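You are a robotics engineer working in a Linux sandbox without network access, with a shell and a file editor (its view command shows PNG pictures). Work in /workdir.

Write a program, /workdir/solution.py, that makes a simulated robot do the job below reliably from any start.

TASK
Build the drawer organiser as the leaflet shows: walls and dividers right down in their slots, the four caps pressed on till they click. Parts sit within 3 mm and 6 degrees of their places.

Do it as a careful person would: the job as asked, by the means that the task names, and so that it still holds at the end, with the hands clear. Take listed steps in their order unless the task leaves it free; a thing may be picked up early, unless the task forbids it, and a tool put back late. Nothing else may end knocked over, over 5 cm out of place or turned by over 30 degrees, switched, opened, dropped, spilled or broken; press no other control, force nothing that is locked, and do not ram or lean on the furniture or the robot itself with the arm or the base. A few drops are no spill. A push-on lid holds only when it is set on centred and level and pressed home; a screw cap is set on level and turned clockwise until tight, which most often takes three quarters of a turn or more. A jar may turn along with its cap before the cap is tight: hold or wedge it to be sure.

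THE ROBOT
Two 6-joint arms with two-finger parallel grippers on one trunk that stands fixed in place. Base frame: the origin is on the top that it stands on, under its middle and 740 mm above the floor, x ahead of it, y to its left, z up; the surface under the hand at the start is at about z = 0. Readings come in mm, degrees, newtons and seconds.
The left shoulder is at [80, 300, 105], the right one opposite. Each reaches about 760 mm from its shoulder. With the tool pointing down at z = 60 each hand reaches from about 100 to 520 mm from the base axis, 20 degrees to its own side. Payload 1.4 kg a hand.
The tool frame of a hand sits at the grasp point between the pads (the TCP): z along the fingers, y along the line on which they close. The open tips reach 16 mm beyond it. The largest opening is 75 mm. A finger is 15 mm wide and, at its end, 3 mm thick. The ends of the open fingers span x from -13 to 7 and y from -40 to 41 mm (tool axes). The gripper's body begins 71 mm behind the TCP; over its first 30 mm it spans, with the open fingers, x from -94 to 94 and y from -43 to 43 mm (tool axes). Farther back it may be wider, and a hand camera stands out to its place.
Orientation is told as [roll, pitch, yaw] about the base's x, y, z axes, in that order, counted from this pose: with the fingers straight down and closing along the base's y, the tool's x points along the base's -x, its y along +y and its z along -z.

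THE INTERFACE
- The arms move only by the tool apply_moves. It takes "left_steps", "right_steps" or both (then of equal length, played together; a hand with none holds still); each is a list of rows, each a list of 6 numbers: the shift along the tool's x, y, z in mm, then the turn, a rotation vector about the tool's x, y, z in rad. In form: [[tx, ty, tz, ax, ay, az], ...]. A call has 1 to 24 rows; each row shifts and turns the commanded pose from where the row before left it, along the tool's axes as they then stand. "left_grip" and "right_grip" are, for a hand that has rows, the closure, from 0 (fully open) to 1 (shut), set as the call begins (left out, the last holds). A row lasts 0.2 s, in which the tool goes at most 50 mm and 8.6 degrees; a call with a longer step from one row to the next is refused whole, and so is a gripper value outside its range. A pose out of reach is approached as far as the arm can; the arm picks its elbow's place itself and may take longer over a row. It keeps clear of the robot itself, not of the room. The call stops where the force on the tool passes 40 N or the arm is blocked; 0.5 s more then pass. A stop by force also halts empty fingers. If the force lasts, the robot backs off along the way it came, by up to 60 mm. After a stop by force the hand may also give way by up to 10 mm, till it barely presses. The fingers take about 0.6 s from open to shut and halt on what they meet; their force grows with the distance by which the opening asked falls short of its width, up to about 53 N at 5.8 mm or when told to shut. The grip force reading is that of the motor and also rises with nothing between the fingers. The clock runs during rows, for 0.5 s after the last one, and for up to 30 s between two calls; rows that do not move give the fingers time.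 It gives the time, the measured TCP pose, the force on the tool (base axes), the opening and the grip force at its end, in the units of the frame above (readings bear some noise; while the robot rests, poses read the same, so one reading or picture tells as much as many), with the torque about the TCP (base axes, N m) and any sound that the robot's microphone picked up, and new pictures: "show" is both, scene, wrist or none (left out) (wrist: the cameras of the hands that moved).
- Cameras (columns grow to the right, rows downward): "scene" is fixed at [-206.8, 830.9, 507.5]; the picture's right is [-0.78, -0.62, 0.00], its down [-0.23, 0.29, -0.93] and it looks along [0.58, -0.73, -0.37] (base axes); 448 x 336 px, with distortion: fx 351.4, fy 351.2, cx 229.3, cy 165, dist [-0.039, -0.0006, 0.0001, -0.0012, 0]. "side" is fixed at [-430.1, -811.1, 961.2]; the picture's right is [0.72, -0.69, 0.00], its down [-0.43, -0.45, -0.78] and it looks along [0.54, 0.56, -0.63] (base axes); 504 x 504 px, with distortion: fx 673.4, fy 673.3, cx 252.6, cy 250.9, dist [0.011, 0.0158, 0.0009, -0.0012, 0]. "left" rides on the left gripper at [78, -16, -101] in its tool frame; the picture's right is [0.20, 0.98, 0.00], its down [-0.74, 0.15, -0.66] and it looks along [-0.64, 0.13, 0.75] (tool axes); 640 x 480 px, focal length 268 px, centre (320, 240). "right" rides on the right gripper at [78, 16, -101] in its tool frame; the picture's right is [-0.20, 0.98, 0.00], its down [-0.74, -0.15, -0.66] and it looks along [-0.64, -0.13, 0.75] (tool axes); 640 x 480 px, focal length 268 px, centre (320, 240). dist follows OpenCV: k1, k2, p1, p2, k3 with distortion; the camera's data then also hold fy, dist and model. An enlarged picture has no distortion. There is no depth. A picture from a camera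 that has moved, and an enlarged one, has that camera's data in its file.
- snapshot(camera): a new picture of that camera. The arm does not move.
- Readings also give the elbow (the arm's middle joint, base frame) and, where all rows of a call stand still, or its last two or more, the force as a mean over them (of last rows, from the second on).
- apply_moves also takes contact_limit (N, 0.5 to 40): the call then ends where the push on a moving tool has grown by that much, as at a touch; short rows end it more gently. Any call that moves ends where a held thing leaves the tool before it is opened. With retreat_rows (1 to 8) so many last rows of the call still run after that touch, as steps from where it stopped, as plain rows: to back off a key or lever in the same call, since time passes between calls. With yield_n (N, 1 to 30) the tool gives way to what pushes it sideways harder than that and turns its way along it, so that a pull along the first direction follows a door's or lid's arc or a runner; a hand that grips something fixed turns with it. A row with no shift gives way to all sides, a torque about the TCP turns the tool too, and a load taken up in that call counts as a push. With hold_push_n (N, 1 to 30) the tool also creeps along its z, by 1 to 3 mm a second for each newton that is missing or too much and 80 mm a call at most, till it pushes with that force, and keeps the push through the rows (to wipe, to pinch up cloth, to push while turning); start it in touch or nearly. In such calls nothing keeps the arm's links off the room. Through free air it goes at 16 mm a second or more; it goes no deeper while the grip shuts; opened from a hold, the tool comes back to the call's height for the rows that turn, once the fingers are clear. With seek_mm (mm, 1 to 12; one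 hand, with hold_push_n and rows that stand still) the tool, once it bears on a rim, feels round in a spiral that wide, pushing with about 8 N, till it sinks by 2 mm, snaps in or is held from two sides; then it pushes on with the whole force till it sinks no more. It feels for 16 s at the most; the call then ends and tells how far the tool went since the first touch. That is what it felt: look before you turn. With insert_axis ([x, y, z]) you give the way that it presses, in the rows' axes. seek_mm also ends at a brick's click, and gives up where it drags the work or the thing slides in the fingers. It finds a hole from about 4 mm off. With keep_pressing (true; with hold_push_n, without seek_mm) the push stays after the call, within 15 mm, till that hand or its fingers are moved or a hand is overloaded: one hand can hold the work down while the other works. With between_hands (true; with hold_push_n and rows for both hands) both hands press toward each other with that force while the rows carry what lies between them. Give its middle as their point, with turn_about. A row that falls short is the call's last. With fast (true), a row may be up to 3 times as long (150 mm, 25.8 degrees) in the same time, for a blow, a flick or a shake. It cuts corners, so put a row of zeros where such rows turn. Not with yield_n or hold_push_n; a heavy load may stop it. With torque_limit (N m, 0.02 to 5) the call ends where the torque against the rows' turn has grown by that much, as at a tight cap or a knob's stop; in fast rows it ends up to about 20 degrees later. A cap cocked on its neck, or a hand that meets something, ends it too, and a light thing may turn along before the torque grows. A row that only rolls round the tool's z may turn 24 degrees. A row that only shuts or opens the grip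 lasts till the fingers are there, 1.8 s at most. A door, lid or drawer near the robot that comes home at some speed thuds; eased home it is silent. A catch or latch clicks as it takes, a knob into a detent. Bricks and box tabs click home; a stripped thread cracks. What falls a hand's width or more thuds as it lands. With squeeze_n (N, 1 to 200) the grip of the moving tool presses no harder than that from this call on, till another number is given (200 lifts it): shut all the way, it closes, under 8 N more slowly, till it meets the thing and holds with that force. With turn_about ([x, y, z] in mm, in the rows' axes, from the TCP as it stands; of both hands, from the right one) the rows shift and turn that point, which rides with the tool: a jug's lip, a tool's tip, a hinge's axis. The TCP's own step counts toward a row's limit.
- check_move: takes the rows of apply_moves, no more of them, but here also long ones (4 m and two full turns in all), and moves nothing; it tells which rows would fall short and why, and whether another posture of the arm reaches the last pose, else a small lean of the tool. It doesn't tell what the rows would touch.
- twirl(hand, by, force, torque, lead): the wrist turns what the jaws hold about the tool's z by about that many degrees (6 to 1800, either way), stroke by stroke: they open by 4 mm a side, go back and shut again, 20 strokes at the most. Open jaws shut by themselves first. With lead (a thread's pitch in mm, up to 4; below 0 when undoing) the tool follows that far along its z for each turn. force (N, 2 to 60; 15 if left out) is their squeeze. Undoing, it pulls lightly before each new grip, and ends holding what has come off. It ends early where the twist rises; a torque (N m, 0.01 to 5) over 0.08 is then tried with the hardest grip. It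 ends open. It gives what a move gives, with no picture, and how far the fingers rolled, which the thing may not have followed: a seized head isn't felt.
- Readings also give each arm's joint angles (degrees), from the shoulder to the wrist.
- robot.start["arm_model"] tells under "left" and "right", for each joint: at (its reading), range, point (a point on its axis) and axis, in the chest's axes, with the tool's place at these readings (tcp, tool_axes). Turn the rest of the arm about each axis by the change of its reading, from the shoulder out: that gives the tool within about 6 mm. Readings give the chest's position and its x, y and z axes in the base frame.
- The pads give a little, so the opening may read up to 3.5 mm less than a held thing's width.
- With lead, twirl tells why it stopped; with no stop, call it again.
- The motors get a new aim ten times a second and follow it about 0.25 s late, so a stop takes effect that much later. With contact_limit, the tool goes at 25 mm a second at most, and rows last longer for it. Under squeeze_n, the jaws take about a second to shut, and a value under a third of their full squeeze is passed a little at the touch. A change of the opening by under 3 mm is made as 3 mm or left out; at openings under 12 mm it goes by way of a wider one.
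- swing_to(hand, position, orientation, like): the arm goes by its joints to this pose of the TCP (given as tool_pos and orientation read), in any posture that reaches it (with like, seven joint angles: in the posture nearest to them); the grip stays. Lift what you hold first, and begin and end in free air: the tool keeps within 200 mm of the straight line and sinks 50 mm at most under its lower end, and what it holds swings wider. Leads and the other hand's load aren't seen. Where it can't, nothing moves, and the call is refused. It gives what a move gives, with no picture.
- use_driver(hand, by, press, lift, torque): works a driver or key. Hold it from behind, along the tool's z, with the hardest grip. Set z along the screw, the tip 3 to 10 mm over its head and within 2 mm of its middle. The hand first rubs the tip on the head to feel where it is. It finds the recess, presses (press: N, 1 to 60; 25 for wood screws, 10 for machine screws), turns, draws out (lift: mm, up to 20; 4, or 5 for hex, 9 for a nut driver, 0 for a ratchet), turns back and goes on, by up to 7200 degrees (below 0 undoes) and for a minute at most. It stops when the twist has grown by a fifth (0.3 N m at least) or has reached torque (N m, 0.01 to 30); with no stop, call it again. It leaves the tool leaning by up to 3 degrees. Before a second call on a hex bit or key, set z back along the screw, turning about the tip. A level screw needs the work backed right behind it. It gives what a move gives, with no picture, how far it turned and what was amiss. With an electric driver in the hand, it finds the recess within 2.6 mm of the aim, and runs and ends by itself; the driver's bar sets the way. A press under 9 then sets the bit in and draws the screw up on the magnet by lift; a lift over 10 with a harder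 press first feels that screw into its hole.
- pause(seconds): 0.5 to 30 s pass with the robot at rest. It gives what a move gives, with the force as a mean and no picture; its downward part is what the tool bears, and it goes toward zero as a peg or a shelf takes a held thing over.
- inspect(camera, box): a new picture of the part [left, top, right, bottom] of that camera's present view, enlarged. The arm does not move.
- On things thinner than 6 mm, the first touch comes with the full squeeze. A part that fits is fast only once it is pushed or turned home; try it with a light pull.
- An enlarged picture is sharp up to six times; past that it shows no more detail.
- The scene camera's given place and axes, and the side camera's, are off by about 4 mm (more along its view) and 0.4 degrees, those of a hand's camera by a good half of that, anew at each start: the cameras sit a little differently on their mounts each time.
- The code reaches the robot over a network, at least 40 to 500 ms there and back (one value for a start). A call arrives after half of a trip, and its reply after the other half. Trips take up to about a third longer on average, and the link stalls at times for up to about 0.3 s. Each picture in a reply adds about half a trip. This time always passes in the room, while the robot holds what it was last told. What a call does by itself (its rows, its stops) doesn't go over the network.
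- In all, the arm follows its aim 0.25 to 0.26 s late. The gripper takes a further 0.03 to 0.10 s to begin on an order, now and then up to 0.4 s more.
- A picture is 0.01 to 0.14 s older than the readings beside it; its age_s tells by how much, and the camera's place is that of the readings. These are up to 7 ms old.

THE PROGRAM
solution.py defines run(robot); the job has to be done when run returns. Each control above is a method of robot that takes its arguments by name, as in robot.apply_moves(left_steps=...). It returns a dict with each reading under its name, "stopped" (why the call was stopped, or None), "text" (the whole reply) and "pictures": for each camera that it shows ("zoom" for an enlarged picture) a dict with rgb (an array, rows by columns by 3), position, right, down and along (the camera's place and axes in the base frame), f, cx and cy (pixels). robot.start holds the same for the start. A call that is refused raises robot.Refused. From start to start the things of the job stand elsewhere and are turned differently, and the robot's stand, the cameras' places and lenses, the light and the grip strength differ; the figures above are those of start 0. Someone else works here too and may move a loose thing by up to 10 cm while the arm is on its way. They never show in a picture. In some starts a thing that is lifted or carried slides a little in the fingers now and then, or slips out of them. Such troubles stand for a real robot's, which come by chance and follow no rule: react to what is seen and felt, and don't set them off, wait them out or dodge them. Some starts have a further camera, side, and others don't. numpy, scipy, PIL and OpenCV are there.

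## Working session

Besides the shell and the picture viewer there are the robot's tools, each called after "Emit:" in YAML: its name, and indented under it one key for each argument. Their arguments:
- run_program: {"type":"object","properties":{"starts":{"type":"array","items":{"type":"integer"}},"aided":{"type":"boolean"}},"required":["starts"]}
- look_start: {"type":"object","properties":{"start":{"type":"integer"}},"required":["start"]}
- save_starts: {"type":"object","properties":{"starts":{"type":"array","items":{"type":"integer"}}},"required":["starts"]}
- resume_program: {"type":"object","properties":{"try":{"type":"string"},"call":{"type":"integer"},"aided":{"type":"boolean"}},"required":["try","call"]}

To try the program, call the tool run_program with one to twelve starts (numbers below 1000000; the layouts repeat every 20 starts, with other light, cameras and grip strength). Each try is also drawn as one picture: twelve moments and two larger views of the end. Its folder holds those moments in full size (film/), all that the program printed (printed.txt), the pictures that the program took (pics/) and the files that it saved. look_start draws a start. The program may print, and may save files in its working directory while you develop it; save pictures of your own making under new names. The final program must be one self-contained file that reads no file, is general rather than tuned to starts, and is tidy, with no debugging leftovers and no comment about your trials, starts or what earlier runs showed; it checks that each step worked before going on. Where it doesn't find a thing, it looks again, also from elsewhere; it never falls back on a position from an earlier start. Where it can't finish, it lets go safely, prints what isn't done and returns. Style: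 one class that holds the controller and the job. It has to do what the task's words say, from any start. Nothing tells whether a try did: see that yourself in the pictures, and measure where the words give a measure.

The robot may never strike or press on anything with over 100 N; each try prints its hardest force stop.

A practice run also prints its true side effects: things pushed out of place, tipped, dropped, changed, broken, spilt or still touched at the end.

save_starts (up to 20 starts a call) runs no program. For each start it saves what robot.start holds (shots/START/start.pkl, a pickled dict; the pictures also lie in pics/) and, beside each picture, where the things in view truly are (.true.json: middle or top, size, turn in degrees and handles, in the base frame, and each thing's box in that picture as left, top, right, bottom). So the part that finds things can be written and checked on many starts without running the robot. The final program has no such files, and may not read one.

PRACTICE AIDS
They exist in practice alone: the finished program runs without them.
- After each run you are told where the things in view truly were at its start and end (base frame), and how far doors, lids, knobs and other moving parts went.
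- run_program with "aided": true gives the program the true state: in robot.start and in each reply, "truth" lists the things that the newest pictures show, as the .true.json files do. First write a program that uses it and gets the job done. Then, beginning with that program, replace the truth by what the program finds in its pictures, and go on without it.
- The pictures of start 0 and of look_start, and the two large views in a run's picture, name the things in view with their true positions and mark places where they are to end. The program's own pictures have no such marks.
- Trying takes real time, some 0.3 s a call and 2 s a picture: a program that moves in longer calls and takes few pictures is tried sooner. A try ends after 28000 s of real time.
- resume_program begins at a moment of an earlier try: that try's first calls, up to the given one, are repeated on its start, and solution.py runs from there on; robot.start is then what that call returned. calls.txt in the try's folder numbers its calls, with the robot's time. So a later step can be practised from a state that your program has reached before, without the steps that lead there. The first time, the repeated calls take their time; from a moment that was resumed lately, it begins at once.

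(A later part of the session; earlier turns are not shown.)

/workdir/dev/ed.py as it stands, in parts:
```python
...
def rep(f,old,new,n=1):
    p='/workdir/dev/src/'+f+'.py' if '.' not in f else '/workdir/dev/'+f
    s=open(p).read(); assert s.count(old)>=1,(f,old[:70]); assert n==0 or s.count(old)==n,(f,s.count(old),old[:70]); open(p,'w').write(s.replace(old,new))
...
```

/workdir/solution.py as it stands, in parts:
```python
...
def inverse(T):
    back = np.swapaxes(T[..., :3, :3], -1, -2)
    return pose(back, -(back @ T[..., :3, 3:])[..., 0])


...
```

```bash
cd /workdir/dev && python3 - <<'E'
from ed import rep
rep('g_look','''        if fit.quality > .45:
            part.hold, part.checked = inverse(tool) @ fit.pose, True
        if part.kind == "cap":
''','''        if fit.quality <= .45:
            return False
        part.hold, part.checked = inverse(tool) @ fit.pose, True
        if part.kind == "cap":
''')
rep('g_look','''        return fit.quality > .45 and (witnessed or fit is firm)
''','''        return witnessed or fit is firm
''')
E
sed -n 330,565p src/j_job.py; ./build.sh && python3 lint.py; awk 'length>110' ../solution.py | wc -l
```

```text
    # -----------------------------------------------------------------------------------------
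    # The job

    def open_places(self, kinds):
        return [(kind, place) for kind in kinds for place in PLACES[kind] if not any(
            norm(part.place[:3, 3] - place[:3, 3]) < 1 for part in self.all_of(kind, "placed"))]

    def next_step(self):
        return next((kinds for kinds in STEPS if self.open_places(kinds)), None)

    def hardship(self, kind, place, bottom=True):
        """What it costs the better hand to put a part into this place."""
        grasps, room = GRASPS[kind], self.room(*self.parts, bottom=bottom)
        return min((grasps.cost + self.seat_effort(hand, kind, place, grasps.poses, room)).min()
                   for hand in SIDE)

    def choose_direction(self):
        """Turns the bottom's frame half round if the notched panels are easier to bring that way."""
        costs = []
        for _ in range(2):
            self.state[-1] += 180
            costs.append(sum(min(self.plan(self.all_of(kind, "loose")[0], place).cost, 50)
                             for kind in ("long wall", "long divider") for place in PLACES[kind]))
        say("direction", np.array(costs))
        self.state[-1] += 180 * (costs[0] < costs[1])

    def in_the_way(self):
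        """The loose parts that lie where the organiser is to stand, or too near to be gripped later."""
        site, parts = make_room([(SITE, self.bottom())]), []
        for part in self.parts:
            if part.state == "loose" and part.failures < 5 and not self.in_rack(part):
                gap = clearance(site, part.pose[None], dots(part.shape), False)[0]
                if gap < 4 or (gap < 35 and part.kind == "cap" and np.isinf(
                        self.grip_costs(part, part.pose[None], self.room(part, built=True))).all()):
                    parts.append(part)
        return parts

    def move_aside(self, part):
        """Takes a part that isn't needed yet to a free spot."""
        costs = self.grip_costs(part, part.pose[None], self.room(part))[:, 0]
        costs += self.random.uniform(0, 2, costs.shape) * part.failures
        side, grasp = np.unravel_index(costs.argmin(), costs.shape)
        hand, failures = list(SIDE)[side], part.failures
        say("ASIDE", self.robot.n, part.kind, part.pose[:3, 3], float(costs.min()))
        if np.isinf(costs.min()):
            self.nudge(part)
        elif self.pick_up(hand, part, GRASPS[part.kind].poses[grasp]):
            self.lay_down(hand)
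        part.sure, part.failures = False, failures + 1

    def make_sure(self, part):
        """Examines a loose part. One that doesn't show, or is still doubtful after failed moves,
        counts as lost."""
        fit = self.examine(part, part.pose)
        found = fit and (fit.sure or part.sought or part.failures < 2)
        part.state, part.pose = ("loose", fit.pose) if found else ("lost", part.pose)
        part.sure, part.sought = True, False

    def look_again(self, kind):
        """Brings what is known of the parts of this kind up to date."""
        for part in self.all_of(kind, "loose"):
            spare = any(other.sure for other in self.all_of(kind, "loose"))
            if not part.sure and (part.failures or not spare):
                self.make_sure(part)
        lost = self.all_of(kind, "lost")
        if lost and not (all(part.sought for part in lost) and self.all_of(kind, "loose")):
            below = middle_of(SHAPES[kind], lost[0].pose) * [1, 1, 0] + [0, 0, 30]
            self.find_lost(kind, self.look_round(5) + self.look_at(below, 130, count=4))
        # A part that slipped from the fingers may have fallen into its place.
        for part, (_, place) in product(self.all_of(kind, "loose"), self.open_places([kind])):
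            gaps = apart(part.shape, self.bottom() @ place @ ALIKE[kind], part.pose)
            if gaps.min() < 4:
                self.note_placed(part, place @ ALIKE[kind][gaps.argmin()])

    def choose(self, kinds, parts):
        """The plan for the hardest open place that one of these parts can be brought to, or None."""
        places = sorted(self.open_places(kinds), key=lambda item: -self.hardship(*item))
        places.sort(key=lambda item: not (parts[0].state == "held" and item[1] is self.aim))
        best = Record(cost=np.inf)
        for care, (kind, place) in product((1, .3), places):
            for part in parts:
                if part.kind == kind and best.cost > 4.5:
                    plan = self.plan(part, place, care)
                    if plan.cost < best.cost:
                        best, best.part, self.aim = plan, part, place
            if best.cost < np.inf:
                return best
        return None

    def advance(self, kinds):
        """Makes one move towards filling a place of these kinds."""
        holder = [hand for hand in SIDE if self.holding(hand)]
        for kind in () if holder else kinds:
            self.look_again(kind)
        strays = [] if holder else self.in_the_way()
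        if strays and not strays[-1].sure:
            return self.make_sure(strays[-1])
        if len(strays) > 1 or strays and strays[0].kind not in kinds:
            return self.move_aside(strays[-1])
        loose = strays or [part for kind in kinds for part in self.all_of(kind, "loose")]
        parts = [self.arms[hand].part for hand in holder] or [part for part in loose if part.sure]
        if not parts:
            return
        plan = self.choose(kinds, parts)
        if holder and (plan is None or parts[0].failures > 3):
            say("LAY DOWN", self.robot.n)
            return self.lay_down(holder[0])
        if plan is None:
            part = min(loose, key=lambda part: (part.sure, part.failures))
            if part.sure and part.failures and self.in_rack(part):
                self.draw_bottom()
            elif part.sure and part.failures:
                self.nudge(part)
            part.sure, part.failures = False, part.failures + 1
            return
        part = plan.part
        say("PLAN", self.robot.n, part.kind, part.state, part.pose[:3, 3].round(), "->", self.aim[:2, 3], plan.hand, plan.move, float(plan.cost), clock())
        if not holder:
            done = self.pick_up(plan.hand, part, plan.grasp)
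        elif plan.move == "put":
            done = self.put(plan.hand, plan.goal)
        elif plan.move == "set down":
            done = self.set_down(plan.hand, plan.goal)
        else:
            done = self.hand_over(plan.hand, plan.goal, plan.next_grasp)
        part.failures = 0 if done else part.failures + 1
        failed(self, done)
        if part.state == "placed" and part.kind == "cap" and not part.clicked:
            self.press_cap(part)

    def view_assembly(self, part=None):
        """Two views of the whole assembly, or of one part of it."""
        views = []
        for hand in [*SIDE] * 2:
            middle, distance = self.bottom()[:3, 3] + [0, 0, 60], 280
            if part:
                middle, distance = middle_of(part.shape, self.whereabouts(part)), 150 + part.shape.radius
            if len(views) < 2 and self.go_to_see(hand, middle, views, 1, distance):
                view = self.follow_bottom(hand, bool(views))
                if view and part:
                    view = self.view(hand, middle + (part.shape.radius + 15) * COMPASS)
                if view:
                    view.seen_from = inverse(self.bottom()) @ view.pose
                    views.append(view)
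        for view in views:
            view.pose = self.bottom() @ view.seen_from
        return views

    def mend_seat(self, part, fit, views):
        """Presses down a part that stands too high; one that stays so, or is gone, counts as loose
        again. Returns whether anything had to be done."""
        if fit.quality < .4 or fit.heights.max() > 2:
            fit = self.check_seat(part, self.view_assembly(part) or views)
        gone, high = fit.quality < .25 and fit.count > 20, fit.heights.max() > 2.2
        if gone or high and part.pushes > 2:
            say("UNSEATED", part.kind)
            self.note_placed(part, None)
            part.pose, part.sure, part.failures, part.pushes, part.clicked = fit.pose, False, 1, 0, False
        elif high:
            say("HIGH", part.kind)
            foot, top = FEET[part.kind][fit.heights.argmax()], part.shape.solids[0, 1, 2]
            self.push_home(part, np.array([.7 * foot[0], 0, top + fit.heights.max()]), (8, 15))
        return gone or high

    def mend_cap(self, cap):
        """Examines a cap that hasn't clicked. If it stands in its hole it is pressed again; if not, it
        counts as loose. Returns whether anything had to be done."""
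        place, cap.pose = cap.place, self.whereabouts(cap)
        standing = shift(z=2) @ cap.pose @ ALIKE["cap"]
        self.note_placed(cap, None)
        self.make_sure(cap)
        say("MEND CAP", cap.state, cap.pushes, float(apart(cap.shape, standing, cap.pose).min()))
        if cap.state == "lost" or apart(cap.shape, standing, cap.pose).min() > 5:
            cap.pushes = 0
            return True
        self.note_placed(cap, place)
        if cap.pushes > 4:
            return False
        self.press_cap(cap)
        return True

    def review(self):
        """Checks that every placed part is home and sees to those that aren't; returns whether all
        was well."""
        views, self.shaken = self.view_assembly(), False
        if not views:
            raise RuntimeError("the bottom was lost from sight")
        fits = [(part, self.check_seat(part, views)) for part in self.parts if part.state == "placed"]
        mended = [self.mend_cap(part) if part.kind == "cap" and not part.clicked
                  else self.mend_seat(part, fit, views) for part, fit in fits]
        return not any(mended)

    def build(self):
        self.get_bearings()
        self.survey()
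        self.draw_bottom()
        self.choose_direction()
        idle = 0
        for _ in range(MOST_MOVES):
            kinds, placed = self.next_step(), sum(part.state == "placed" for part in self.parts)
            if kinds:
                checkpoint(self, kinds[0][:4] + kinds[0][-4:])
                self.advance(kinds)
            elif self.review():
                return
            idle = 0 if sum(part.state == "placed" for part in self.parts) > placed else idle + 1
            if idle == PATIENCE:
                break
            empty = not any(self.holding(hand) for hand in SIDE)
            if empty and self.next_step() and (self.shaken or self.next_step() != kinds):
                self.review()
        raise RuntimeError("no progress after many tries")

    def stand_back(self):
        """Lays down whatever is still held and takes both hands clear."""
        for hand in SIDE:
            if self.holding(hand):
                self.lay_down(hand)
        for hand in SIDE:
            self.rest(hand)

    def run(self):
        for stage in (self.build, self.stand_back):
            try:
                stage()
            except Exception as trouble:
                say("TRACE", __import__("traceback").format_exc())
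                print("Stopped:", trouble)
        undone = [kind for kind, _ in self.open_places(PLACES)]
        undone += ["click of a cap" for cap in self.all_of("cap", "placed") if not cap.clicked]
        print("Not done: " + ", ".join(undone) if undone else "The organiser is built.")


def run(robot):
    Builder(robot).run()
2460 ../solution.py
unused globals {'make_grasps', '_', 'run'}
unused attrs {None, '__init__'}
unknown self attrs set()
0
```

```bash
cd /workdir/dev && cp ../solution.py final_052.py && rm -rf src_052 && cp -r src src_052 && grep -n "say(\|shot(\|# dev\|truth\|pickle\|open(" ../solution.py | head; grep -n "^class \|^import\|^from" ../solution.py; sed -n 1,40p ../solution.py
```

```text
1400:            picture = self.robot.snapshot(camera=hand)["pictures"][hand]
10:from itertools import islice, product
11:from types import SimpleNamespace as Record
13:import cv2
14:import numpy as np
15:from scipy.linalg import block_diag
16:from scipy.spatial.transform import Rotation
1028:class Builder:
"""Builds the drawer organiser with two soft arms and their hand cameras.

The hand cameras find every part by matching its edges, and views of the bottom calibrate the arms
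throughout. Each part is then picked up, regripped if need be, and put in, in the leaflet's order:
posts, walls, long divider, cross dividers, caps. Grips, seats and clicks are checked as it goes.

Lengths are in mm and poses are 4 x 4 matrices; joint angles are in degrees, twists in radians.
The world frame is the base frame with the table top at z = 0.
"""
from itertools import islice, product
from types import SimpleNamespace as Record

import cv2
import numpy as np
from scipy.linalg import block_diag
from scipy.spatial.transform import Rotation

RAD = np.pi / 180
EYE = np.eye(4)


# ---------------------------------------------------------------------------------------------
# Poses (all of these also take stacks)

def pose(rotation=np.eye(3), position=(0, 0, 0)):
    rotation, position = np.asarray(rotation), np.asarray(position)
    out = np.zeros(np.broadcast_shapes(rotation.shape[:-2], position.shape[:-1]) + (4, 4))
    out[..., :3, :3], out[..., :3, 3], out[..., 3, 3] = rotation, position, 1
    return out


def shift(x=0, y=0, z=0):
    return pose(position=np.stack(np.broadcast_arrays(x, y, z), -1))


def turn(axis, degrees):
    angle = np.radians(degrees)
    i, j = {"x": (1, 2), "y": (2, 0), "z": (0, 1)}[axis]
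    out = np.tile(EYE, np.shape(angle) + (1, 1))
    out[..., i, i] = out[..., j, j] = np.cos(angle)
```

Emit:
run_program:
  starts: [360,361,362,363,364,365,366,367,368,369]

```text
start 360: the program ran to its end; ended at 1800 s after 1108 calls; force stops 0; side effects: none; picture: runs/052_start360/film.png
truly, at the start (base frame, mm): organiser bottom middle [310.0, -68.0, 6.0], turned -1.0 degrees; corner post middle [377.0, 328.0, 41.0], turned -166.0 degrees; corner post middle [435.0, 96.0, 32.0], turned 102.0 degrees; corner post middle [405.0, 224.0, 41.0], turned -90.0 degrees; corner post middle [375.0, 130.0, 41.0], turned -27.0 degrees; long organiser wall middle [248.0, 255.0, 37.0], turned -90.0 degrees; short organiser wall middle [353.0, -248.0, 37.0], turned -11.0 degrees; long organiser wall middle [294.0, 255.0, 37.0], turned -90.0 degrees; short organiser wall middle [344.0, -295.0, 37.0], turned -11.0 degrees; long divider middle [340.0, 255.0, 37.0], turned -90.0 degrees; cross divider middle [335.0, -342.0, 37.0], turned -11.0 degrees; cross divider middle [326.0, -389.0, 37.0], turned -11.0 degrees; cross divider middle [317.0, -436.0, 37.0], turned -11.0 degrees; post cap middle [438.0, 359.0, 18.0], turned 39.0 degrees; post cap middle [470.0, 286.0, 19.0], turned -90.0 degrees; post cap middle [470.0, 224.0, 19.0], turned -90.0 degrees
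truly, at the end (base frame, mm): organiser bottom middle [310.0, -68.0, 6.0], turned -1.0 degrees; corner post middle [185.0, -154.0, 35.0], turned -1.0 degrees; corner post middle [434.0, 19.0, 35.0], turned 179.0 degrees; corner post middle [188.0, 23.0, 35.0], turned -91.0 degrees; corner post middle [431.0, -158.0, 35.0], turned 89.0 degrees; long organiser wall middle [311.0, 21.0, 40.0], turned -1.0 degrees; short organiser wall middle [433.0, -70.0, 40.0], turned 89.0 degrees; long organiser wall middle [308.0, -156.0, 40.0], turned -1.0 degrees; short organiser wall middle [187.0, -66.0, 40.0], turned 89.0 degrees; long divider middle [310.0, -68.0, 40.0], turned -1.0 degrees; cross divider middle [356.0, -69.0, 40.0], turned 89.0 degrees; cross divider middle [294.0, -68.0, 40.0], turned 89.0 degrees; cross divider middle [240.0, -67.0, 40.0], turned 89.0 degrees; post cap middle [185.0, -154.0, 68.0], turned -91.0 degrees; post cap middle [431.0, -158.0, 68.0], turned 179.0 degrees; post cap middle [434.0, 19.0, 68.0], turned -91.0 degrees
The organiser is built.

start 361: the program ran to its end; ended at 1926 s after 1195 calls; force stops 0; side effects: none; picture: runs/052_start361/film.png
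truly, at the start (base frame, mm): organiser bottom middle [351.0, 23.0, 6.0], turned -177.0 degrees; corner post middle [405.0, 448.0, 41.0], turned -90.0 degrees; corner post middle [390.0, 201.0, 32.0], turned -43.0 degrees; corner post middle [405.0, 324.0, 41.0], turned -90.0 degrees; corner post middle [405.0, 262.0, 41.0], turned -90.0 degrees; long organiser wall middle [248.0, 355.0, 37.0], turned -90.0 degrees; short organiser wall middle [335.0, -160.0, 37.0], turned 0.0 degrees; long organiser wall middle [294.0, 355.0, 37.0], turned -90.0 degrees; short organiser wall middle [335.0, -208.0, 37.0], turned 0.0 degrees; long divider middle [340.0, 355.0, 37.0], turned -90.0 degrees; cross divider middle [335.0, -256.0, 37.0], turned 0.0 degrees; cross divider middle [334.0, -304.0, 37.0], turned 0.0 degrees; cross divider middle [334.0, -352.0, 37.0], turned 0.0 degrees; post cap middle [496.0, 455.0, 18.0], turned -170.0 degrees; post cap middle [431.0, 376.0, 18.0], turned 86.0 degrees; post cap middle [470.0, 324.0, 19.0], turned -90.0 degrees
truly, at the end (base frame, mm): organiser bottom middle [351.0, 23.0, 6.0], turned -177.0 degrees; corner post middle [223.0, 104.0, 35.0], turned -87.0 degrees; corner post middle [469.0, 118.0, 35.0], turned -177.0 degrees; corner post middle [479.0, -58.0, 35.0], turned 93.0 degrees; corner post middle [233.0, -72.0, 35.0], turned 3.0 degrees; long organiser wall middle [356.0, -65.0, 40.0], turned -177.0 degrees; short organiser wall middle [474.0, 31.0, 40.0], turned -86.0 degrees; long organiser wall middle [346.0, 111.0, 40.0], turned -177.0 degrees; short organiser wall middle [228.0, 15.0, 40.0], turned 93.0 degrees; long divider middle [351.0, 23.0, 40.0], turned -176.0 degrees; cross divider middle [420.0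, 28.0, 40.0], turned 93.0 degrees; cross divider middle [367.0, 25.0, 40.0], turned 93.0 degrees; cross divider middle [305.0, 21.0, 40.0], turned 93.0 degrees; post cap middle [223.0, 104.0, 68.0], turned 93.0 degrees; post cap middle [479.0, -58.0, 68.0], turned 93.0 degrees; post cap middle [233.0, -72.0, 68.0], turned -177.0 degrees
The organiser is built.

start 362: the program ran to its end; ended at 1823 s after 1073 calls; force stops 0; side effects: none; picture: runs/052_start362/film.png
truly, at the start (base frame, mm): organiser bottom middle [325.0, 47.0, 6.0], turned 91.0 degrees; corner post middle [405.0, 448.0, 41.0], turned -90.0 degrees; corner post middle [470.0, 234.0, 41.0], turned -148.0 degrees; corner post middle [369.0, 308.0, 38.0], turned -5.0 degrees; corner post middle [384.0, 166.0, 24.0], turned 30.0 degrees; long organiser wall middle [248.0, 355.0, 37.0], turned -90.0 degrees; short organiser wall middle [283.0, -167.0, 37.0], turned 4.0 degrees; long organiser wall middle [294.0, 355.0, 37.0], turned -90.0 degrees; short organiser wall middle [286.0, -214.0, 37.0], turned 4.0 degrees; long divider middle [338.0, 355.0, 37.0], turned -90.0 degrees; cross divider middle [289.0, -262.0, 37.0], turned 4.0 degrees; cross divider middle [293.0, -310.0, 37.0], turned 4.0 degrees; cross divider middle [296.0, -358.0, 37.0], turned 4.0 degrees; post cap middle [470.0, 448.0, 19.0], turned -90.0 degrees; post cap middle [446.0, 361.0, 17.0], turned 33.0 degrees; post cap middle [494.0, 306.0, 17.0], turned 55.0 degrees
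truly, at the end (base frame, mm): organiser bottom middle [325.0, 47.0, 6.0], turned 91.0 degrees; corner post middle [240.0, -77.0, 35.0], turned 1.0 degrees; corner post middle [410.0, 172.0, 35.0], turned -179.0 degrees; corner post middle [235.0, 169.0, 35.0], turned -89.0 degrees; corner post middle [416.0, -74.0, 35.0], turned 91.0 degrees; long organiser wall middle [413.0, 50.0, 40.0], turned 91.0 degrees; short organiser wall middle [328.0, -76.0, 40.0], turned 1.0 degrees; long organiser wall middle [237.0, 46.0, 40.0], turned 91.0 degrees; short organiser wall middle [322.0, 171.0, 40.0], turned 1.0 degrees; long divider middle [325.0, 48.0, 40.0], turned 91.0 degrees; cross divider middle [327.0, -22.0, 40.0], turned 1.0 degrees; cross divider middle [325.0, 32.0, 40.0], turned 1.0 degrees; cross divider middle [324.0, 94.0, 40.0], turned 1.0 degrees; post cap middle [416.0, -74.0, 68.0], turned -179.0 degrees; post cap middle [410.0, 172.0, 68.0], turned 91.0 degrees; post cap middle [235.0, 169.0, 68.0], turned -88.0 degrees
The organiser is built.

start 363: the program ran to its end; ended at 3725 s after 2061 calls; force stops 0; side effects: none; picture: runs/052_start363/film.png
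truly, at the start (base frame, mm): organiser bottom middle [360.0, -50.0, 6.0], turned -90.0 degrees; corner post middle [398.0, 350.0, 41.0], turned -93.0 degrees; corner post middle [524.0, 85.0, 32.0], turned -73.0 degrees; corner post middle [392.0, 226.0, 41.0], turned -93.0 degrees; corner post middle [389.0, 164.0, 41.0], turned -93.0 degrees; long organiser wall middle [237.0, 265.0, 37.0], turned -93.0 degrees; short organiser wall middle [322.0, -244.0, 37.0], turned -7.0 degrees; long organiser wall middle [283.0, 263.0, 37.0], turned -93.0 degrees; short organiser wall middle [316.0, -292.0, 37.0], turned -7.0 degrees; long divider middle [329.0, 260.0, 37.0], turned -93.0 degrees; cross divider middle [310.0, -339.0, 37.0], turned -7.0 degrees; cross divider middle [304.0, -387.0, 37.0], turned -7.0 degrees; cross divider middle [298.0, -435.0, 37.0], turned -7.0 degrees; post cap middle [463.0, 347.0, 19.0], turned -93.0 degrees; post cap middle [434.0, 277.0, 18.0], turned -80.0 degrees; post cap middle [481.0, 227.0, 17.0], turned 2.0 degrees
truly, at the end (base frame, mm): organiser bottom middle [362.0, -50.0, 6.0], turned -90.0 degrees; corner post middle [274.0, -173.0, 35.0], turned 0.0 degrees; corner post middle [451.0, 73.0, 35.0], turned 180.0 degrees; corner post middle [450.0, -173.0, 35.0], turned 90.0 degrees; corner post middle [274.0, 73.0, 35.0], turned -90.0 degrees; long organiser wall middle [451.0, -50.0, 40.0], turned -90.0 degrees; short organiser wall middle [363.0, 74.0, 40.0], turned 0.0 degrees; long organiser wall middle [274.0, -49.0, 40.0], turned -90.0 degrees; short organiser wall middle [363.0, -173.0, 40.0], turned 0.0 degrees; long divider middle [363.0, -50.0, 40.0], turned -90.0 degrees; cross divider middle [363.0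, 20.0, 40.0], turned 0.0 degrees; cross divider middle [503.0, -343.0, 7.0], turned -101.0 degrees; cross divider middle [448.0, -414.0, 3.0], turned 82.0 degrees; post cap middle [464.0, 347.0, 19.0], turned -93.0 degrees; post cap middle [434.0, 277.0, 18.0], turned -80.0 degrees; post cap middle [481.0, 227.0, 17.0], turned 2.0 degrees
Stopped: no progress after many tries
Not done: cross divider, cross divider, cap, cap, cap, cap

start 364: the program ran to its end; ended at 1706 s after 1057 calls; force stops 0; side effects: none; picture: runs/052_start364/film.png
truly, at the start (base frame, mm): organiser bottom middle [371.0, -158.0, 6.0], turned -1.0 degrees; corner post middle [355.0, 248.0, 41.0], turned -90.0 degrees; corner post middle [355.0, 186.0, 41.0], turned -90.0 degrees; corner post middle [393.0, 7.0, 18.0], turned 29.0 degrees; corner post middle [319.0, 56.0, 37.0], turned 90.0 degrees; long organiser wall middle [198.0, 155.0, 37.0], turned -90.0 degrees; short organiser wall middle [239.0, -365.0, 37.0], turned 5.0 degrees; long organiser wall middle [244.0, 155.0, 37.0], turned -90.0 degrees; short organiser wall middle [243.0, -412.0, 37.0], turned 5.0 degrees; long divider middle [288.0, 155.0, 37.0], turned -90.0 degrees; cross divider middle [247.0, -460.0, 37.0], turned 5.0 degrees; cross divider middle [250.0, -508.0, 37.0], turned 5.0 degrees; cross divider middle [254.0, -556.0, 37.0], turned 5.0 degrees; post cap middle [451.0, 240.0, 18.0], turned 85.0 degrees; post cap middle [420.0, 186.0, 19.0], turned -90.0 degrees; post cap middle [383.0, 136.0, 18.0], turned 122.0 degrees
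truly, at the end (base frame, mm): organiser bottom middle [371.0, -158.0, 6.0], turned -1.0 degrees; corner post middle [492.0, -248.0, 35.0], turned 89.0 degrees; corner post middle [496.0, -72.0, 35.0], turned 179.0 degrees; corner post middle [250.0, -67.0, 35.0], turned -91.0 degrees; corner post middle [246.0, -243.0, 35.0], turned -1.0 degrees; long organiser wall middle [373.0, -70.0, 40.0], turned 179.0 degrees; short organiser wall middle [494.0, -161.0, 40.0], turned -91.0 degrees; long organiser wall middle [369.0, -246.0, 40.0], turned 179.0 degrees; short organiser wall middle [248.0, -155.0, 40.0], turned 89.0 degrees; long divider middle [370.0, -158.0, 40.0], turned 179.0 degrees; cross divider middle [441.0, -160.0, 40.0], turned -91.0 degrees; cross divider middle [387.0, -158.0, 40.0], turned 89.0 degrees; cross divider middle [325.0, -157.0, 40.0], turned 89.0 degrees; post cap middle [246.0, -243.0, 68.0], turned -2.0 degrees; post cap middle [250.0, -67.0, 68.0], turned 179.0 degrees; post cap middle [492.0, -248.0, 68.0], turned 89.0 degrees
The organiser is built.

start 365: the program ran to its end; ended at 2184 s after 1251 calls; force stops 0; side effects: none; picture: runs/052_start365/film.png
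truly, at the start (base frame, mm): organiser bottom middle [393.0, 20.0, 6.0], turned -176.0 degrees; corner post middle [405.0, 448.0, 41.0], turned -90.0 degrees; corner post middle [405.0, 386.0, 41.0], turned -90.0 degrees; corner post middle [443.0, 232.0, 41.0], turned 159.0 degrees; corner post middle [438.0, 280.0, 41.0], turned -21.0 degrees; long organiser wall middle [248.0, 355.0, 37.0], turned -90.0 degrees; short organiser wall middle [341.0, -155.0, 37.0], turned 4.0 degrees; long organiser wall middle [294.0, 355.0, 37.0], turned -90.0 degrees; short organiser wall middle [344.0, -203.0, 37.0], turned 4.0 degrees; long divider middle [340.0, 355.0, 37.0], turned -90.0 degrees; cross divider middle [347.0, -251.0, 37.0], turned 4.0 degrees; cross divider middle [351.0, -298.0, 37.0], turned 4.0 degrees; cross divider middle [354.0, -346.0, 37.0], turned 4.0 degrees; post cap middle [470.0, 448.0, 19.0], turned -90.0 degrees; post cap middle [501.0, 386.0, 18.0], turned 59.0 degrees; post cap middle [527.0, 277.0, 15.0], turned 97.0 degrees
truly, at the end (base frame, mm): organiser bottom middle [393.0, 20.0, 6.0], turned -176.0 degrees; corner post middle [264.0, 98.0, 35.0], turned -86.0 degrees; corner post middle [510.0, 117.0, 35.0], turned -176.0 degrees; corner post middle [523.0, -59.0, 35.0], turned 94.0 degrees; corner post middle [277.0, -77.0, 35.0], turned 4.0 degrees; long organiser wall middle [399.0, -68.0, 40.0], turned -176.0 degrees; short organiser wall middle [516.0, 29.0, 40.0], turned -86.0 degrees; long organiser wall middle [387.0, 108.0, 40.0], turned -176.0 degrees; short organiser wall middle [270.0, 11.0, 40.0], turned 94.0 degrees; long divider middle [393.0, 20.0, 40.0], turned -176.0 degrees; cross divider middle [463.0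, 25.0, 40.0], turned 94.0 degrees; cross divider middle [409.0, 21.0, 40.0], turned 94.0 degrees; cross divider middle [347.0, 16.0, 40.0], turned 94.0 degrees; post cap middle [277.0, -77.0, 68.0], turned -176.0 degrees; post cap middle [510.0, 117.0, 68.0], turned 94.0 degrees; post cap middle [264.0, 98.0, 68.0], turned -176.0 degrees
The organiser is built.

start 366: the program ran to its end; ended at 2147 s after 1172 calls; force stops 0; side effects: none; picture: runs/052_start366/film.png
truly, at the start (base frame, mm): organiser bottom middle [355.0, -167.0, 6.0], turned 3.0 degrees; corner post middle [405.0, 248.0, 41.0], turned -90.0 degrees; corner post middle [405.0, 186.0, 41.0], turned -90.0 degrees; corner post middle [365.0, 93.0, 21.0], turned 18.0 degrees; corner post middle [455.0, -7.0, 12.0], turned 60.0 degrees; long organiser wall middle [248.0, 155.0, 37.0], turned -90.0 degrees; short organiser wall middle [282.0, -345.0, 37.0], turned 10.0 degrees; long organiser wall middle [294.0, 155.0, 37.0], turned -90.0 degrees; short organiser wall middle [290.0, -392.0, 37.0], turned 10.0 degrees; long divider middle [340.0, 155.0, 37.0], turned -90.0 degrees; cross divider middle [298.0, -440.0, 37.0], turned 10.0 degrees; cross divider middle [307.0, -487.0, 37.0], turned 10.0 degrees; cross divider middle [315.0, -534.0, 37.0], turned 10.0 degrees; post cap middle [470.0, 248.0, 19.0], turned -90.0 degrees; post cap middle [433.0, 146.0, 17.0], turned -8.0 degrees; post cap middle [470.0, 124.0, 19.0], turned -90.0 degrees
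truly, at the end (base frame, mm): organiser bottom middle [356.0, -167.0, 6.0], turned 3.0 degrees; corner post middle [483.0, -249.0, 35.0], turned 93.0 degrees; corner post middle [474.0, -73.0, 35.0], turned -177.0 degrees; corner post middle [228.0, -85.0, 35.0], turned -87.0 degrees; corner post middle [237.0, -262.0, 35.0], turned 3.0 degrees; long organiser wall middle [351.0, -79.0, 40.0], turned -177.0 degrees; short organiser wall middle [479.0, -160.0, 40.0], turned 93.0 degrees; long organiser wall middle [360.0, -255.0, 40.0], turned -177.0 degrees; short organiser wall middle [232.0, -174.0, 40.0], turned 93.0 degrees; long divider middle [356.0, -167.0, 40.0], turned -177.0 degrees; cross divider middle [426.0, -163.0, 40.0], turned 93.0 degrees; cross divider middle [372.0, -166.0, 40.0], turned 93.0 degrees; cross divider middle [310.0, -170.0, 40.0], turned 93.0 degrees; post cap middle [483.0, -249.0, 68.0], turned 3.0 degrees; post cap middle [474.0, -73.0, 68.0], turned 3.0 degrees; post cap middle [237.0, -262.0, 68.0], turned -177.0 degrees
The organiser is built.

start 367: the program ran to its end; ended at 1830 s after 1054 calls; force stops 0; side effects: none; picture: runs/052_start367/film.png
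truly, at the start (base frame, mm): organiser bottom middle [440.0, 56.0, 6.0], turned 89.0 degrees; corner post middle [405.0, 448.0, 41.0], turned -90.0 degrees; corner post middle [405.0, 386.0, 41.0], turned -90.0 degrees; corner post middle [405.0, 324.0, 41.0], turned -90.0 degrees; corner post middle [405.0, 262.0, 41.0], turned -90.0 degrees; long organiser wall middle [248.0, 355.0, 37.0], turned -90.0 degrees; short organiser wall middle [333.0, -158.0, 37.0], turned 12.0 degrees; long organiser wall middle [294.0, 355.0, 37.0], turned -90.0 degrees; short organiser wall middle [343.0, -205.0, 37.0], turned 12.0 degrees; long divider middle [340.0, 355.0, 37.0], turned -90.0 degrees; cross divider middle [352.0, -252.0, 37.0], turned 12.0 degrees; cross divider middle [362.0, -299.0, 37.0], turned 12.0 degrees; cross divider middle [372.0, -346.0, 37.0], turned 12.0 degrees; post cap middle [451.0, 465.0, 18.0], turned 60.0 degrees; post cap middle [500.0, 370.0, 18.0], turned -62.0 degrees; post cap middle [470.0, 324.0, 19.0], turned -90.0 degrees
truly, at the end (base frame, mm): organiser bottom middle [440.0, 56.0, 6.0], turned 89.0 degrees; corner post middle [354.0, 181.0, 35.0], turned -91.0 degrees; corner post middle [531.0, 178.0, 35.0], turned 179.0 degrees; corner post middle [526.0, -68.0, 35.0], turned 89.0 degrees; corner post middle [350.0, -66.0, 35.0], turned -1.0 degrees; long organiser wall middle [352.0, 57.0, 40.0], turned 89.0 degrees; short organiser wall middle [438.0, -67.0, 40.0], turned -1.0 degrees; long organiser wall middle [528.0, 55.0, 40.0], turned 89.0 degrees; short organiser wall middle [442.0, 179.0, 40.0], turned 179.0 degrees; long divider middle [439.0, 56.0, 40.0], turned 89.0 degrees; cross divider middle [438.0,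 -14.0, 40.0], turned -1.0 degrees; cross divider middle [439.0, 40.0, 40.0], turned -1.0 degrees; cross divider middle [440.0, 102.0, 40.0], turned -1.0 degrees; post cap middle [354.0, 181.0, 68.0], turned 179.0 degrees; post cap middle [531.0, 178.0, 68.0], turned -91.0 degrees; post cap middle [350.0, -66.0, 68.0], turned 89.0 degrees
The organiser is built.

start 368: the program ran to its end; ended at 1828 s after 1097 calls; force stops 0; side effects: none; picture: runs/052_start368/film.png
truly, at the start (base frame, mm): organiser bottom middle [374.0, -148.0, 6.0], turned -172.0 degrees; corner post middle [405.0, 298.0, 41.0], turned -90.0 degrees; corner post middle [535.0, 49.0, 32.0], turned 177.0 degrees; corner post middle [372.0, 183.0, 41.0], turned 11.0 degrees; corner post middle [377.0, 127.0, 41.0], turned 93.0 degrees; long organiser wall middle [248.0, 205.0, 37.0], turned -90.0 degrees; short organiser wall middle [294.0, -315.0, 37.0], turned -4.0 degrees; long organiser wall middle [294.0, 205.0, 37.0], turned -90.0 degrees; short organiser wall middle [291.0, -363.0, 37.0], turned -4.0 degrees; long divider middle [340.0, 205.0, 37.0], turned -90.0 degrees; cross divider middle [288.0, -410.0, 37.0], turned -4.0 degrees; cross divider middle [285.0, -458.0, 37.0], turned -4.0 degrees; cross divider middle [282.0, -506.0, 37.0], turned -4.0 degrees; post cap middle [502.0, 299.0, 18.0], turned 73.0 degrees; post cap middle [431.0, 241.0, 17.0], turned 69.0 degrees; post cap middle [470.0, 174.0, 19.0], turned -90.0 degrees
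truly, at the end (base frame, mm): organiser bottom middle [374.0, -148.0, 6.0], turned -172.0 degrees; corner post middle [239.0, -79.0, 35.0], turned -81.0 degrees; corner post middle [508.0, -217.0, 35.0], turned 98.0 degrees; corner post middle [265.0, -253.0, 35.0], turned 9.0 degrees; corner post middle [483.0, -43.0, 35.0], turned -172.0 degrees; long organiser wall middle [361.0, -61.0, 40.0], turned -171.0 degrees; short organiser wall middle [252.0, -166.0, 40.0], turned 98.0 degrees; long organiser wall middle [387.0, -235.0, 40.0], turned -171.0 degrees; short organiser wall middle [496.0, -131.0, 40.0], turned 98.0 degrees; long divider middle [374.0, -149.0, 40.0], turned -172.0 degrees; cross divider middle [443.0, -138.0, 40.0], turned 99.0 degrees; cross divider middle [390.0, -146.0, 40.0], turned 99.0 degrees; cross divider middle [329.0, -155.0, 40.0], turned 99.0 degrees; post cap middle [239.0, -79.0, 68.0], turned 8.0 degrees; post cap middle [483.0, -43.0, 68.0], turned 9.0 degrees; post cap middle [508.0, -217.0, 68.0], turned 98.0 degrees
The organiser is built.

start 369: the program ran to its end; ended at 1831 s after 1190 calls; force stops 0; side effects: none; picture: runs/052_start369/film.png
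truly, at the start (base frame, mm): organiser bottom middle [325.0, -61.0, 6.0], turned -92.0 degrees; corner post middle [372.0, 363.0, 41.0], turned 8.0 degrees; corner post middle [405.0, 286.0, 41.0], turned -90.0 degrees; corner post middle [405.0, 224.0, 41.0], turned -90.0 degrees; corner post middle [462.0, 67.0, 12.0], turned 39.0 degrees; long organiser wall middle [248.0, 255.0, 37.0], turned -90.0 degrees; short organiser wall middle [338.0, -267.0, 37.0], turned -6.0 degrees; long organiser wall middle [294.0, 255.0, 37.0], turned -90.0 degrees; short organiser wall middle [332.0, -315.0, 37.0], turned -6.0 degrees; long divider middle [340.0, 255.0, 37.0], turned -90.0 degrees; cross divider middle [327.0, -363.0, 37.0], turned -6.0 degrees; cross divider middle [322.0, -411.0, 37.0], turned -6.0 degrees; cross divider middle [317.0, -458.0, 37.0], turned -6.0 degrees; post cap middle [470.0, 348.0, 19.0], turned -90.0 degrees; post cap middle [470.0, 286.0, 19.0], turned -90.0 degrees; post cap middle [470.0, 224.0, 19.0], turned -90.0 degrees
truly, at the end (base frame, mm): organiser bottom middle [325.0, -61.0, 6.0], turned -92.0 degrees; corner post middle [232.0, -181.0, 35.0], turned -2.0 degrees; corner post middle [408.0, -187.0, 35.0], turned 88.0 degrees; corner post middle [417.0, 59.0, 35.0], turned 178.0 degrees; corner post middle [241.0, 65.0, 35.0], turned -92.0 degrees; long organiser wall middle [413.0, -64.0, 40.0], turned -92.0 degrees; short organiser wall middle [321.0, -184.0, 40.0], turned -2.0 degrees; long organiser wall middle [237.0, -58.0, 40.0], turned -92.0 degrees; short organiser wall middle [330.0, 62.0, 40.0], turned -2.0 degrees; long divider middle [325.0, -61.0, 40.0], turned -92.0 degrees; cross divider middle [326.0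, -45.0, 40.0], turned -2.0 degrees; cross divider middle [328.0, 9.0, 40.0], turned -2.0 degrees; cross divider middle [324.0, -107.0, 40.0], turned -2.0 degrees; post cap middle [232.0, -181.0, 68.0], turned 88.0 degrees; post cap middle [408.0, -187.0, 68.0], turned -92.0 degrees; post cap middle [241.0, 65.0, 68.0], turned 178.0 degrees
The organiser is built.
```

View /workdir/runs/052_start363/film.png

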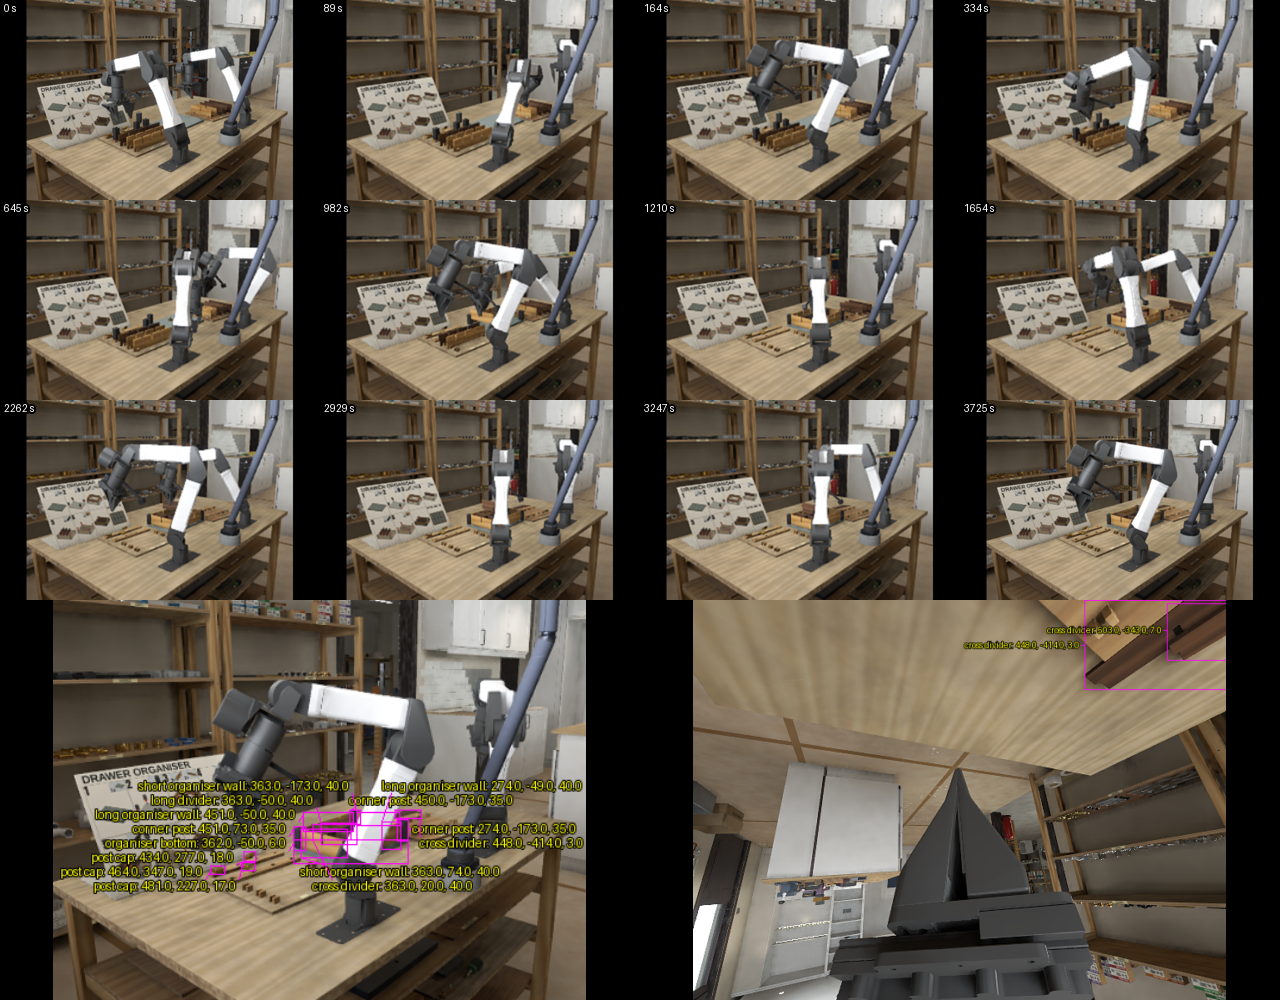

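```bash
cd /workdir; cd runs/052_start363; ls; ls pics | wc -l; ls pics | tail -5; sed -n 1,3p calls.txt | cut -c1-300; cat ../../dev/mont.py ../../dev/endviews2.py
```

```text
calls.txt
film
film.png
pics
printed.txt
solution.py
652
994_right.png
995_right.json
995_right.png
996_zoom.json
996_zoom.png
1 0.3 s check_move
2 4.8 s apply_moves
3 5.3 s check_move
import sys, glob, os
from PIL import Image, ImageDraw
d, lo, hi = sys.argv[1], int(sys.argv[2]), int(sys.argv[3])
kind = sys.argv[4] if len(sys.argv) > 4 else ''
fs = sorted(glob.glob(d + '/pics/*.png'), key=lambda f: int(os.path.basename(f).split('_')[0]))
fs = [f for f in fs if lo <= int(os.path.basename(f).split('_')[0]) <= hi and kind in os.path.basename(f)]
W, H, cols = 400, 300, 4
out = Image.new('RGB', (cols * W, (len(fs) + cols - 1) // cols * H))
for k, f in enumerate(fs):
    im = Image.open(f).convert('RGB'); im.thumbnail((W, H))
    ImageDraw.Draw(im).text((4, 4), os.path.basename(f), fill=(255, 255, 0))
    out.paste(im, ((k % cols) * W, (k // cols) * H))
out.save('/workdir/dev/mont.png'); print(out.size, len(fs))
import sys, glob, os, re
from PIL import Image, ImageDraw
run = sys.argv[1]
dirs = sorted(glob.glob(f'/workdir/runs/{run}_start*'))
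W, H = 480, 360
per = 2
cols = 4
n = len(dirs) * per
rows = (n + cols - 1) // cols
out = Image.new('RGB', (cols * W, rows * H))
k = 0
for d in dirs:
    fs = sorted(glob.glob(d + '/pics/*.png'), key=lambda f: int(os.path.basename(f).split('_')[0]))
    pick = [[f for f in fs if h in os.path.basename(f)][-1] for h in ('left', 'right')]
    for f in pick:
        im = Image.open(f).convert('RGB'); im.thumbnail((W, H))
        ImageDraw.Draw(im).text((4, 4), d.split('start')[-1] + ' ' + os.path.basename(f), fill=(255, 255, 0))
        out.paste(im, ((k % cols) * W, (k // cols) * H)); k += 1
out.save(f'/workdir/dev/end_{run}.png')
print(out.size)
```

```bash
cd /workdir/runs/052_start363; awk '$4!="check_move" && $4!="apply_moves"' calls.txt | awk '{print $1":"int($2)":"substr($4,1,2)}' | sed -n 95,330p | tr '\n' ' '; echo; cd pics; ls *.png | sort -n | sed -n 95,330p | tr '\n' ' ' | sed 's/.png//g'
```

```text
428:879:sn 429:880:in 435:893:sn 436:894:in 439:900:sn 452:919:sn 453:920:sn 474:956:sn 481:970:sn 482:970:sn 500:1001:sn 512:1018:sn 513:1019:sn 535:1061:sn 542:1074:sn 543:1074:sn 565:1109:sn 571:1122:sn 576:1135:sn 577:1136:in 583:1149:sn 584:1149:in 591:1165:sn 604:1185:sn 605:1186:sn 630:1220:sn 636:1234:sn 639:1240:sn 648:1256:sn 649:1257:sn 653:1266:sn 654:1267:sn 655:1267:sn 656:1268:in 680:1309:sn 688:1324:sn 689:1324:sn 713:1364:sn 714:1364:sn 715:1365:sn 716:1365:in 741:1411:sn 742:1412:sn 743:1412:sn 744:1413:in 774:1466:sn 775:1467:sn 776:1467:sn 777:1468:in 802:1516:sn 803:1517:sn 804:1517:sn 805:1518:in 835:1571:sn 836:1572:sn 837:1572:sn 838:1573:in 875:1635:sn 876:1636:sn 877:1637:sn 878:1637:in 905:1684:sn 906:1685:sn 907:1686:sn 908:1686:in 931:1730:sn 932:1730:sn 933:1731:sn 934:1732:in 960:1777:sn 961:1778:sn 962:1779:sn 963:1779:in 990:1828:sn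 991:1829:sn 992:1829:sn 993:1830:in 1018:1879:sn 1019:1879:sn 1020:1880:sn 1021:1880:in 1058:1952:sn 1063:1964:sn 1066:1969:in 1069:1975:in 1073:1986:in 1076:1996:sn 1086:2014:sn 1087:2015:sn 1091:2024:sn 1092:2025:sn 1093:2026:sn 1094:2026:in 1124:2079:sn 1125:2080:sn 1126:2080:sn 1127:2081:in 1151:2128:sn 1152:2129:sn 1153:2129:sn 1154:2130:in 1183:2181:sn 1184:2181:sn 1185:2182:sn 1186:2182:sn 1211:2227:sn 1212:2227:sn 1213:2228:sn 1214:2229:in 1240:2277:sn 1241:2278:sn 1242:2278:sn 1243:2279:in 1267:2326:sn 1268:2327:sn 1269:2327:sn 1270:2328:in 1300:2382:sn 1301:2383:sn 1302:2383:sn 1303:2384:in 1332:2436:sn 1333:2437:sn 1334:2438:sn 1335:2438:in 1356:2481:sn 1357:2481:sn 1358:2482:sn 1359:2482:in 1387:2531:sn 1388:2532:sn 1389:2532:sn 1390:2533:in 1418:2583:sn 1419:2584:sn 1420:2585:sn 1421:2585:in 1457:2655:sn 1462:2666:sn 1467:2679:sn 1468:2680:in 1474:2694:sn 1475:2695:in 1482:2712:sn 1483:2712:in 1489:2727:sn 1490:2728:in 1493:2732:in 1496:2737:in 1500:2744:in 1504:2757:sn 1516:2775:in 1519:2781:in 1522:2787:in 1525:2796:in 1533:2813:in 1536:2820:in 1537:2821:in 1554:2850:sn 1555:2851:sn 1579:2890:sn 1580:2891:sn 1581:2892:sn 1582:2892:in 1609:2939:sn 1610:2940:sn 1611:2940:sn 1612:2941:in 1641:2992:sn 1642:2992:sn 1643:2993:sn 1644:2994:in 1673:3044:sn 1674:3045:sn 1675:3045:sn 1676:3046:in 1704:3094:sn 1705:3095:sn 1706:3096:sn 1707:3096:in 1731:3140:sn 1732:3140:sn 1733:3141:sn 1734:3141:in 1758:3184:sn 1759:3185:sn 1760:3185:sn 1761:3186:in 1789:3235:sn 1790:3236:sn 1791:3237:sn 1792:3237:in 1818:3284:sn 1819:3285:sn 1820:3285:sn 1821:3286:in 1854:3341:sn 1855:3342:sn 1856:3343:sn 1857:3343:in 1887:3395:sn 1888:3395:sn 1889:3396:sn 1890:3396:in 1921:3457:sn 1926:3470:sn 1931:3481:in 1934:3488:in 1938:3499:in 1941:3509:in 1950:3527:in 1953:3532:in 1956:3539:sn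 1957:3539:in 1972:3564:sn 1973:3564:sn 1977:3574:sn 1978:3575:sn 1979:3575:sn 1980:3576:in 2002:3617:sn 2003:3618:sn 2004:3618:sn 2005:3619:in 2030:3664:sn 2031:3664:sn 2032:3665:sn 2033:3665:in 
449_zoom 450_zoom 464_left 471_right 477_left 478_zoom 485_right 486_zoom 489_right 502_right 503_right 525_right 532_right 533_right 552_right 564_right 565_right 588_left 595_left 596_left 619_left 625_right 630_left 631_zoom 638_right 639_zoom 646_left 659_left 660_left 686_left 692_right 695_right 704_right 705_right 709_left 710_right 711_right 712_zoom 737_right 745_right 746_right 771_left 772_right 773_right 774_zoom 799_left 800_right 801_right 802_zoom 833_left 834_right 835_right 836_zoom 862_left 863_right 864_right 865_zoom 896_left 897_right 898_right 899_zoom 936_left 937_right 938_right 939_zoom 967_left 968_right 969_right 970_zoom 993_left 994_right 995_right 996_zoom 1023_left 1024_right 1025_right 1026_zoom 1053_left 1054_right 1055_right 1056_zoom 1082_left 1083_right 1084_right 1085_zoom 1123_left 1128_right 1131_zoom 1134_zoom 1138_zoom 1141_right 1151_right 1152_right 1156_left 1157_right 1158_right 1159_zoom 1190_left 1191_right 1192_right 1193_zoom 1217_left 1218_right 1219_right 1220_zoom 1250_left 1251_right 1252_right 1253_left 1278_left 1279_right 1280_right 1281_zoom 1308_left 1309_right 1310_right 1311_zoom 1335_left 1336_right 1337_right 1338_zoom 1369_left 1370_right 1371_right 1372_zoom 1401_left 1402_right 1403_right 1404_zoom 1425_left 1426_right 1427_right 1428_zoom 1457_left 1458_right 1459_right 1460_zoom 1488_left 1489_right 1490_right 1491_zoom 1528_left 1533_right 1538_left 1539_zoom 1545_right 1546_zoom 1553_left 1554_zoom 1560_right 1561_zoom 1564_zoom 1567_zoom 1571_zoom 1575_right 1587_zoom 1591_zoom 1594_zoom 1597_zoom 1605_zoom 1608_zoom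 1609_zoom 1626_left 1627_left 1651_right 1652_left 1653_left 1654_zoom 1682_right 1683_left 1684_left 1685_zoom 1714_right 1715_left 1716_left 1717_zoom 1746_right 1747_left 1748_left 1749_zoom 1778_right 1779_left 1780_left 1781_zoom 1805_right 1806_left 1807_left 1808_zoom 1832_right 1833_left 1834_left 1835_zoom 1863_right 1864_left 1865_left 1866_zoom 1893_right 1894_left 1895_left 1896_zoom 1929_right 1930_left 1931_left 1932_zoom 1962_right 1963_left 1964_left 1965_zoom 1997_left 2002_right 2007_zoom 2010_zoom 2014_zoom 2017_zoom 2026_zoom 2029_zoom 2032_right 2033_zoom 2048_right 2049_right 2053_left 2054_right 2055_right 2056_zoom 2079_left 2080_right 2081_right 2082_zoom 2107_left 2108_right 2109_right 2110_zoom 
```

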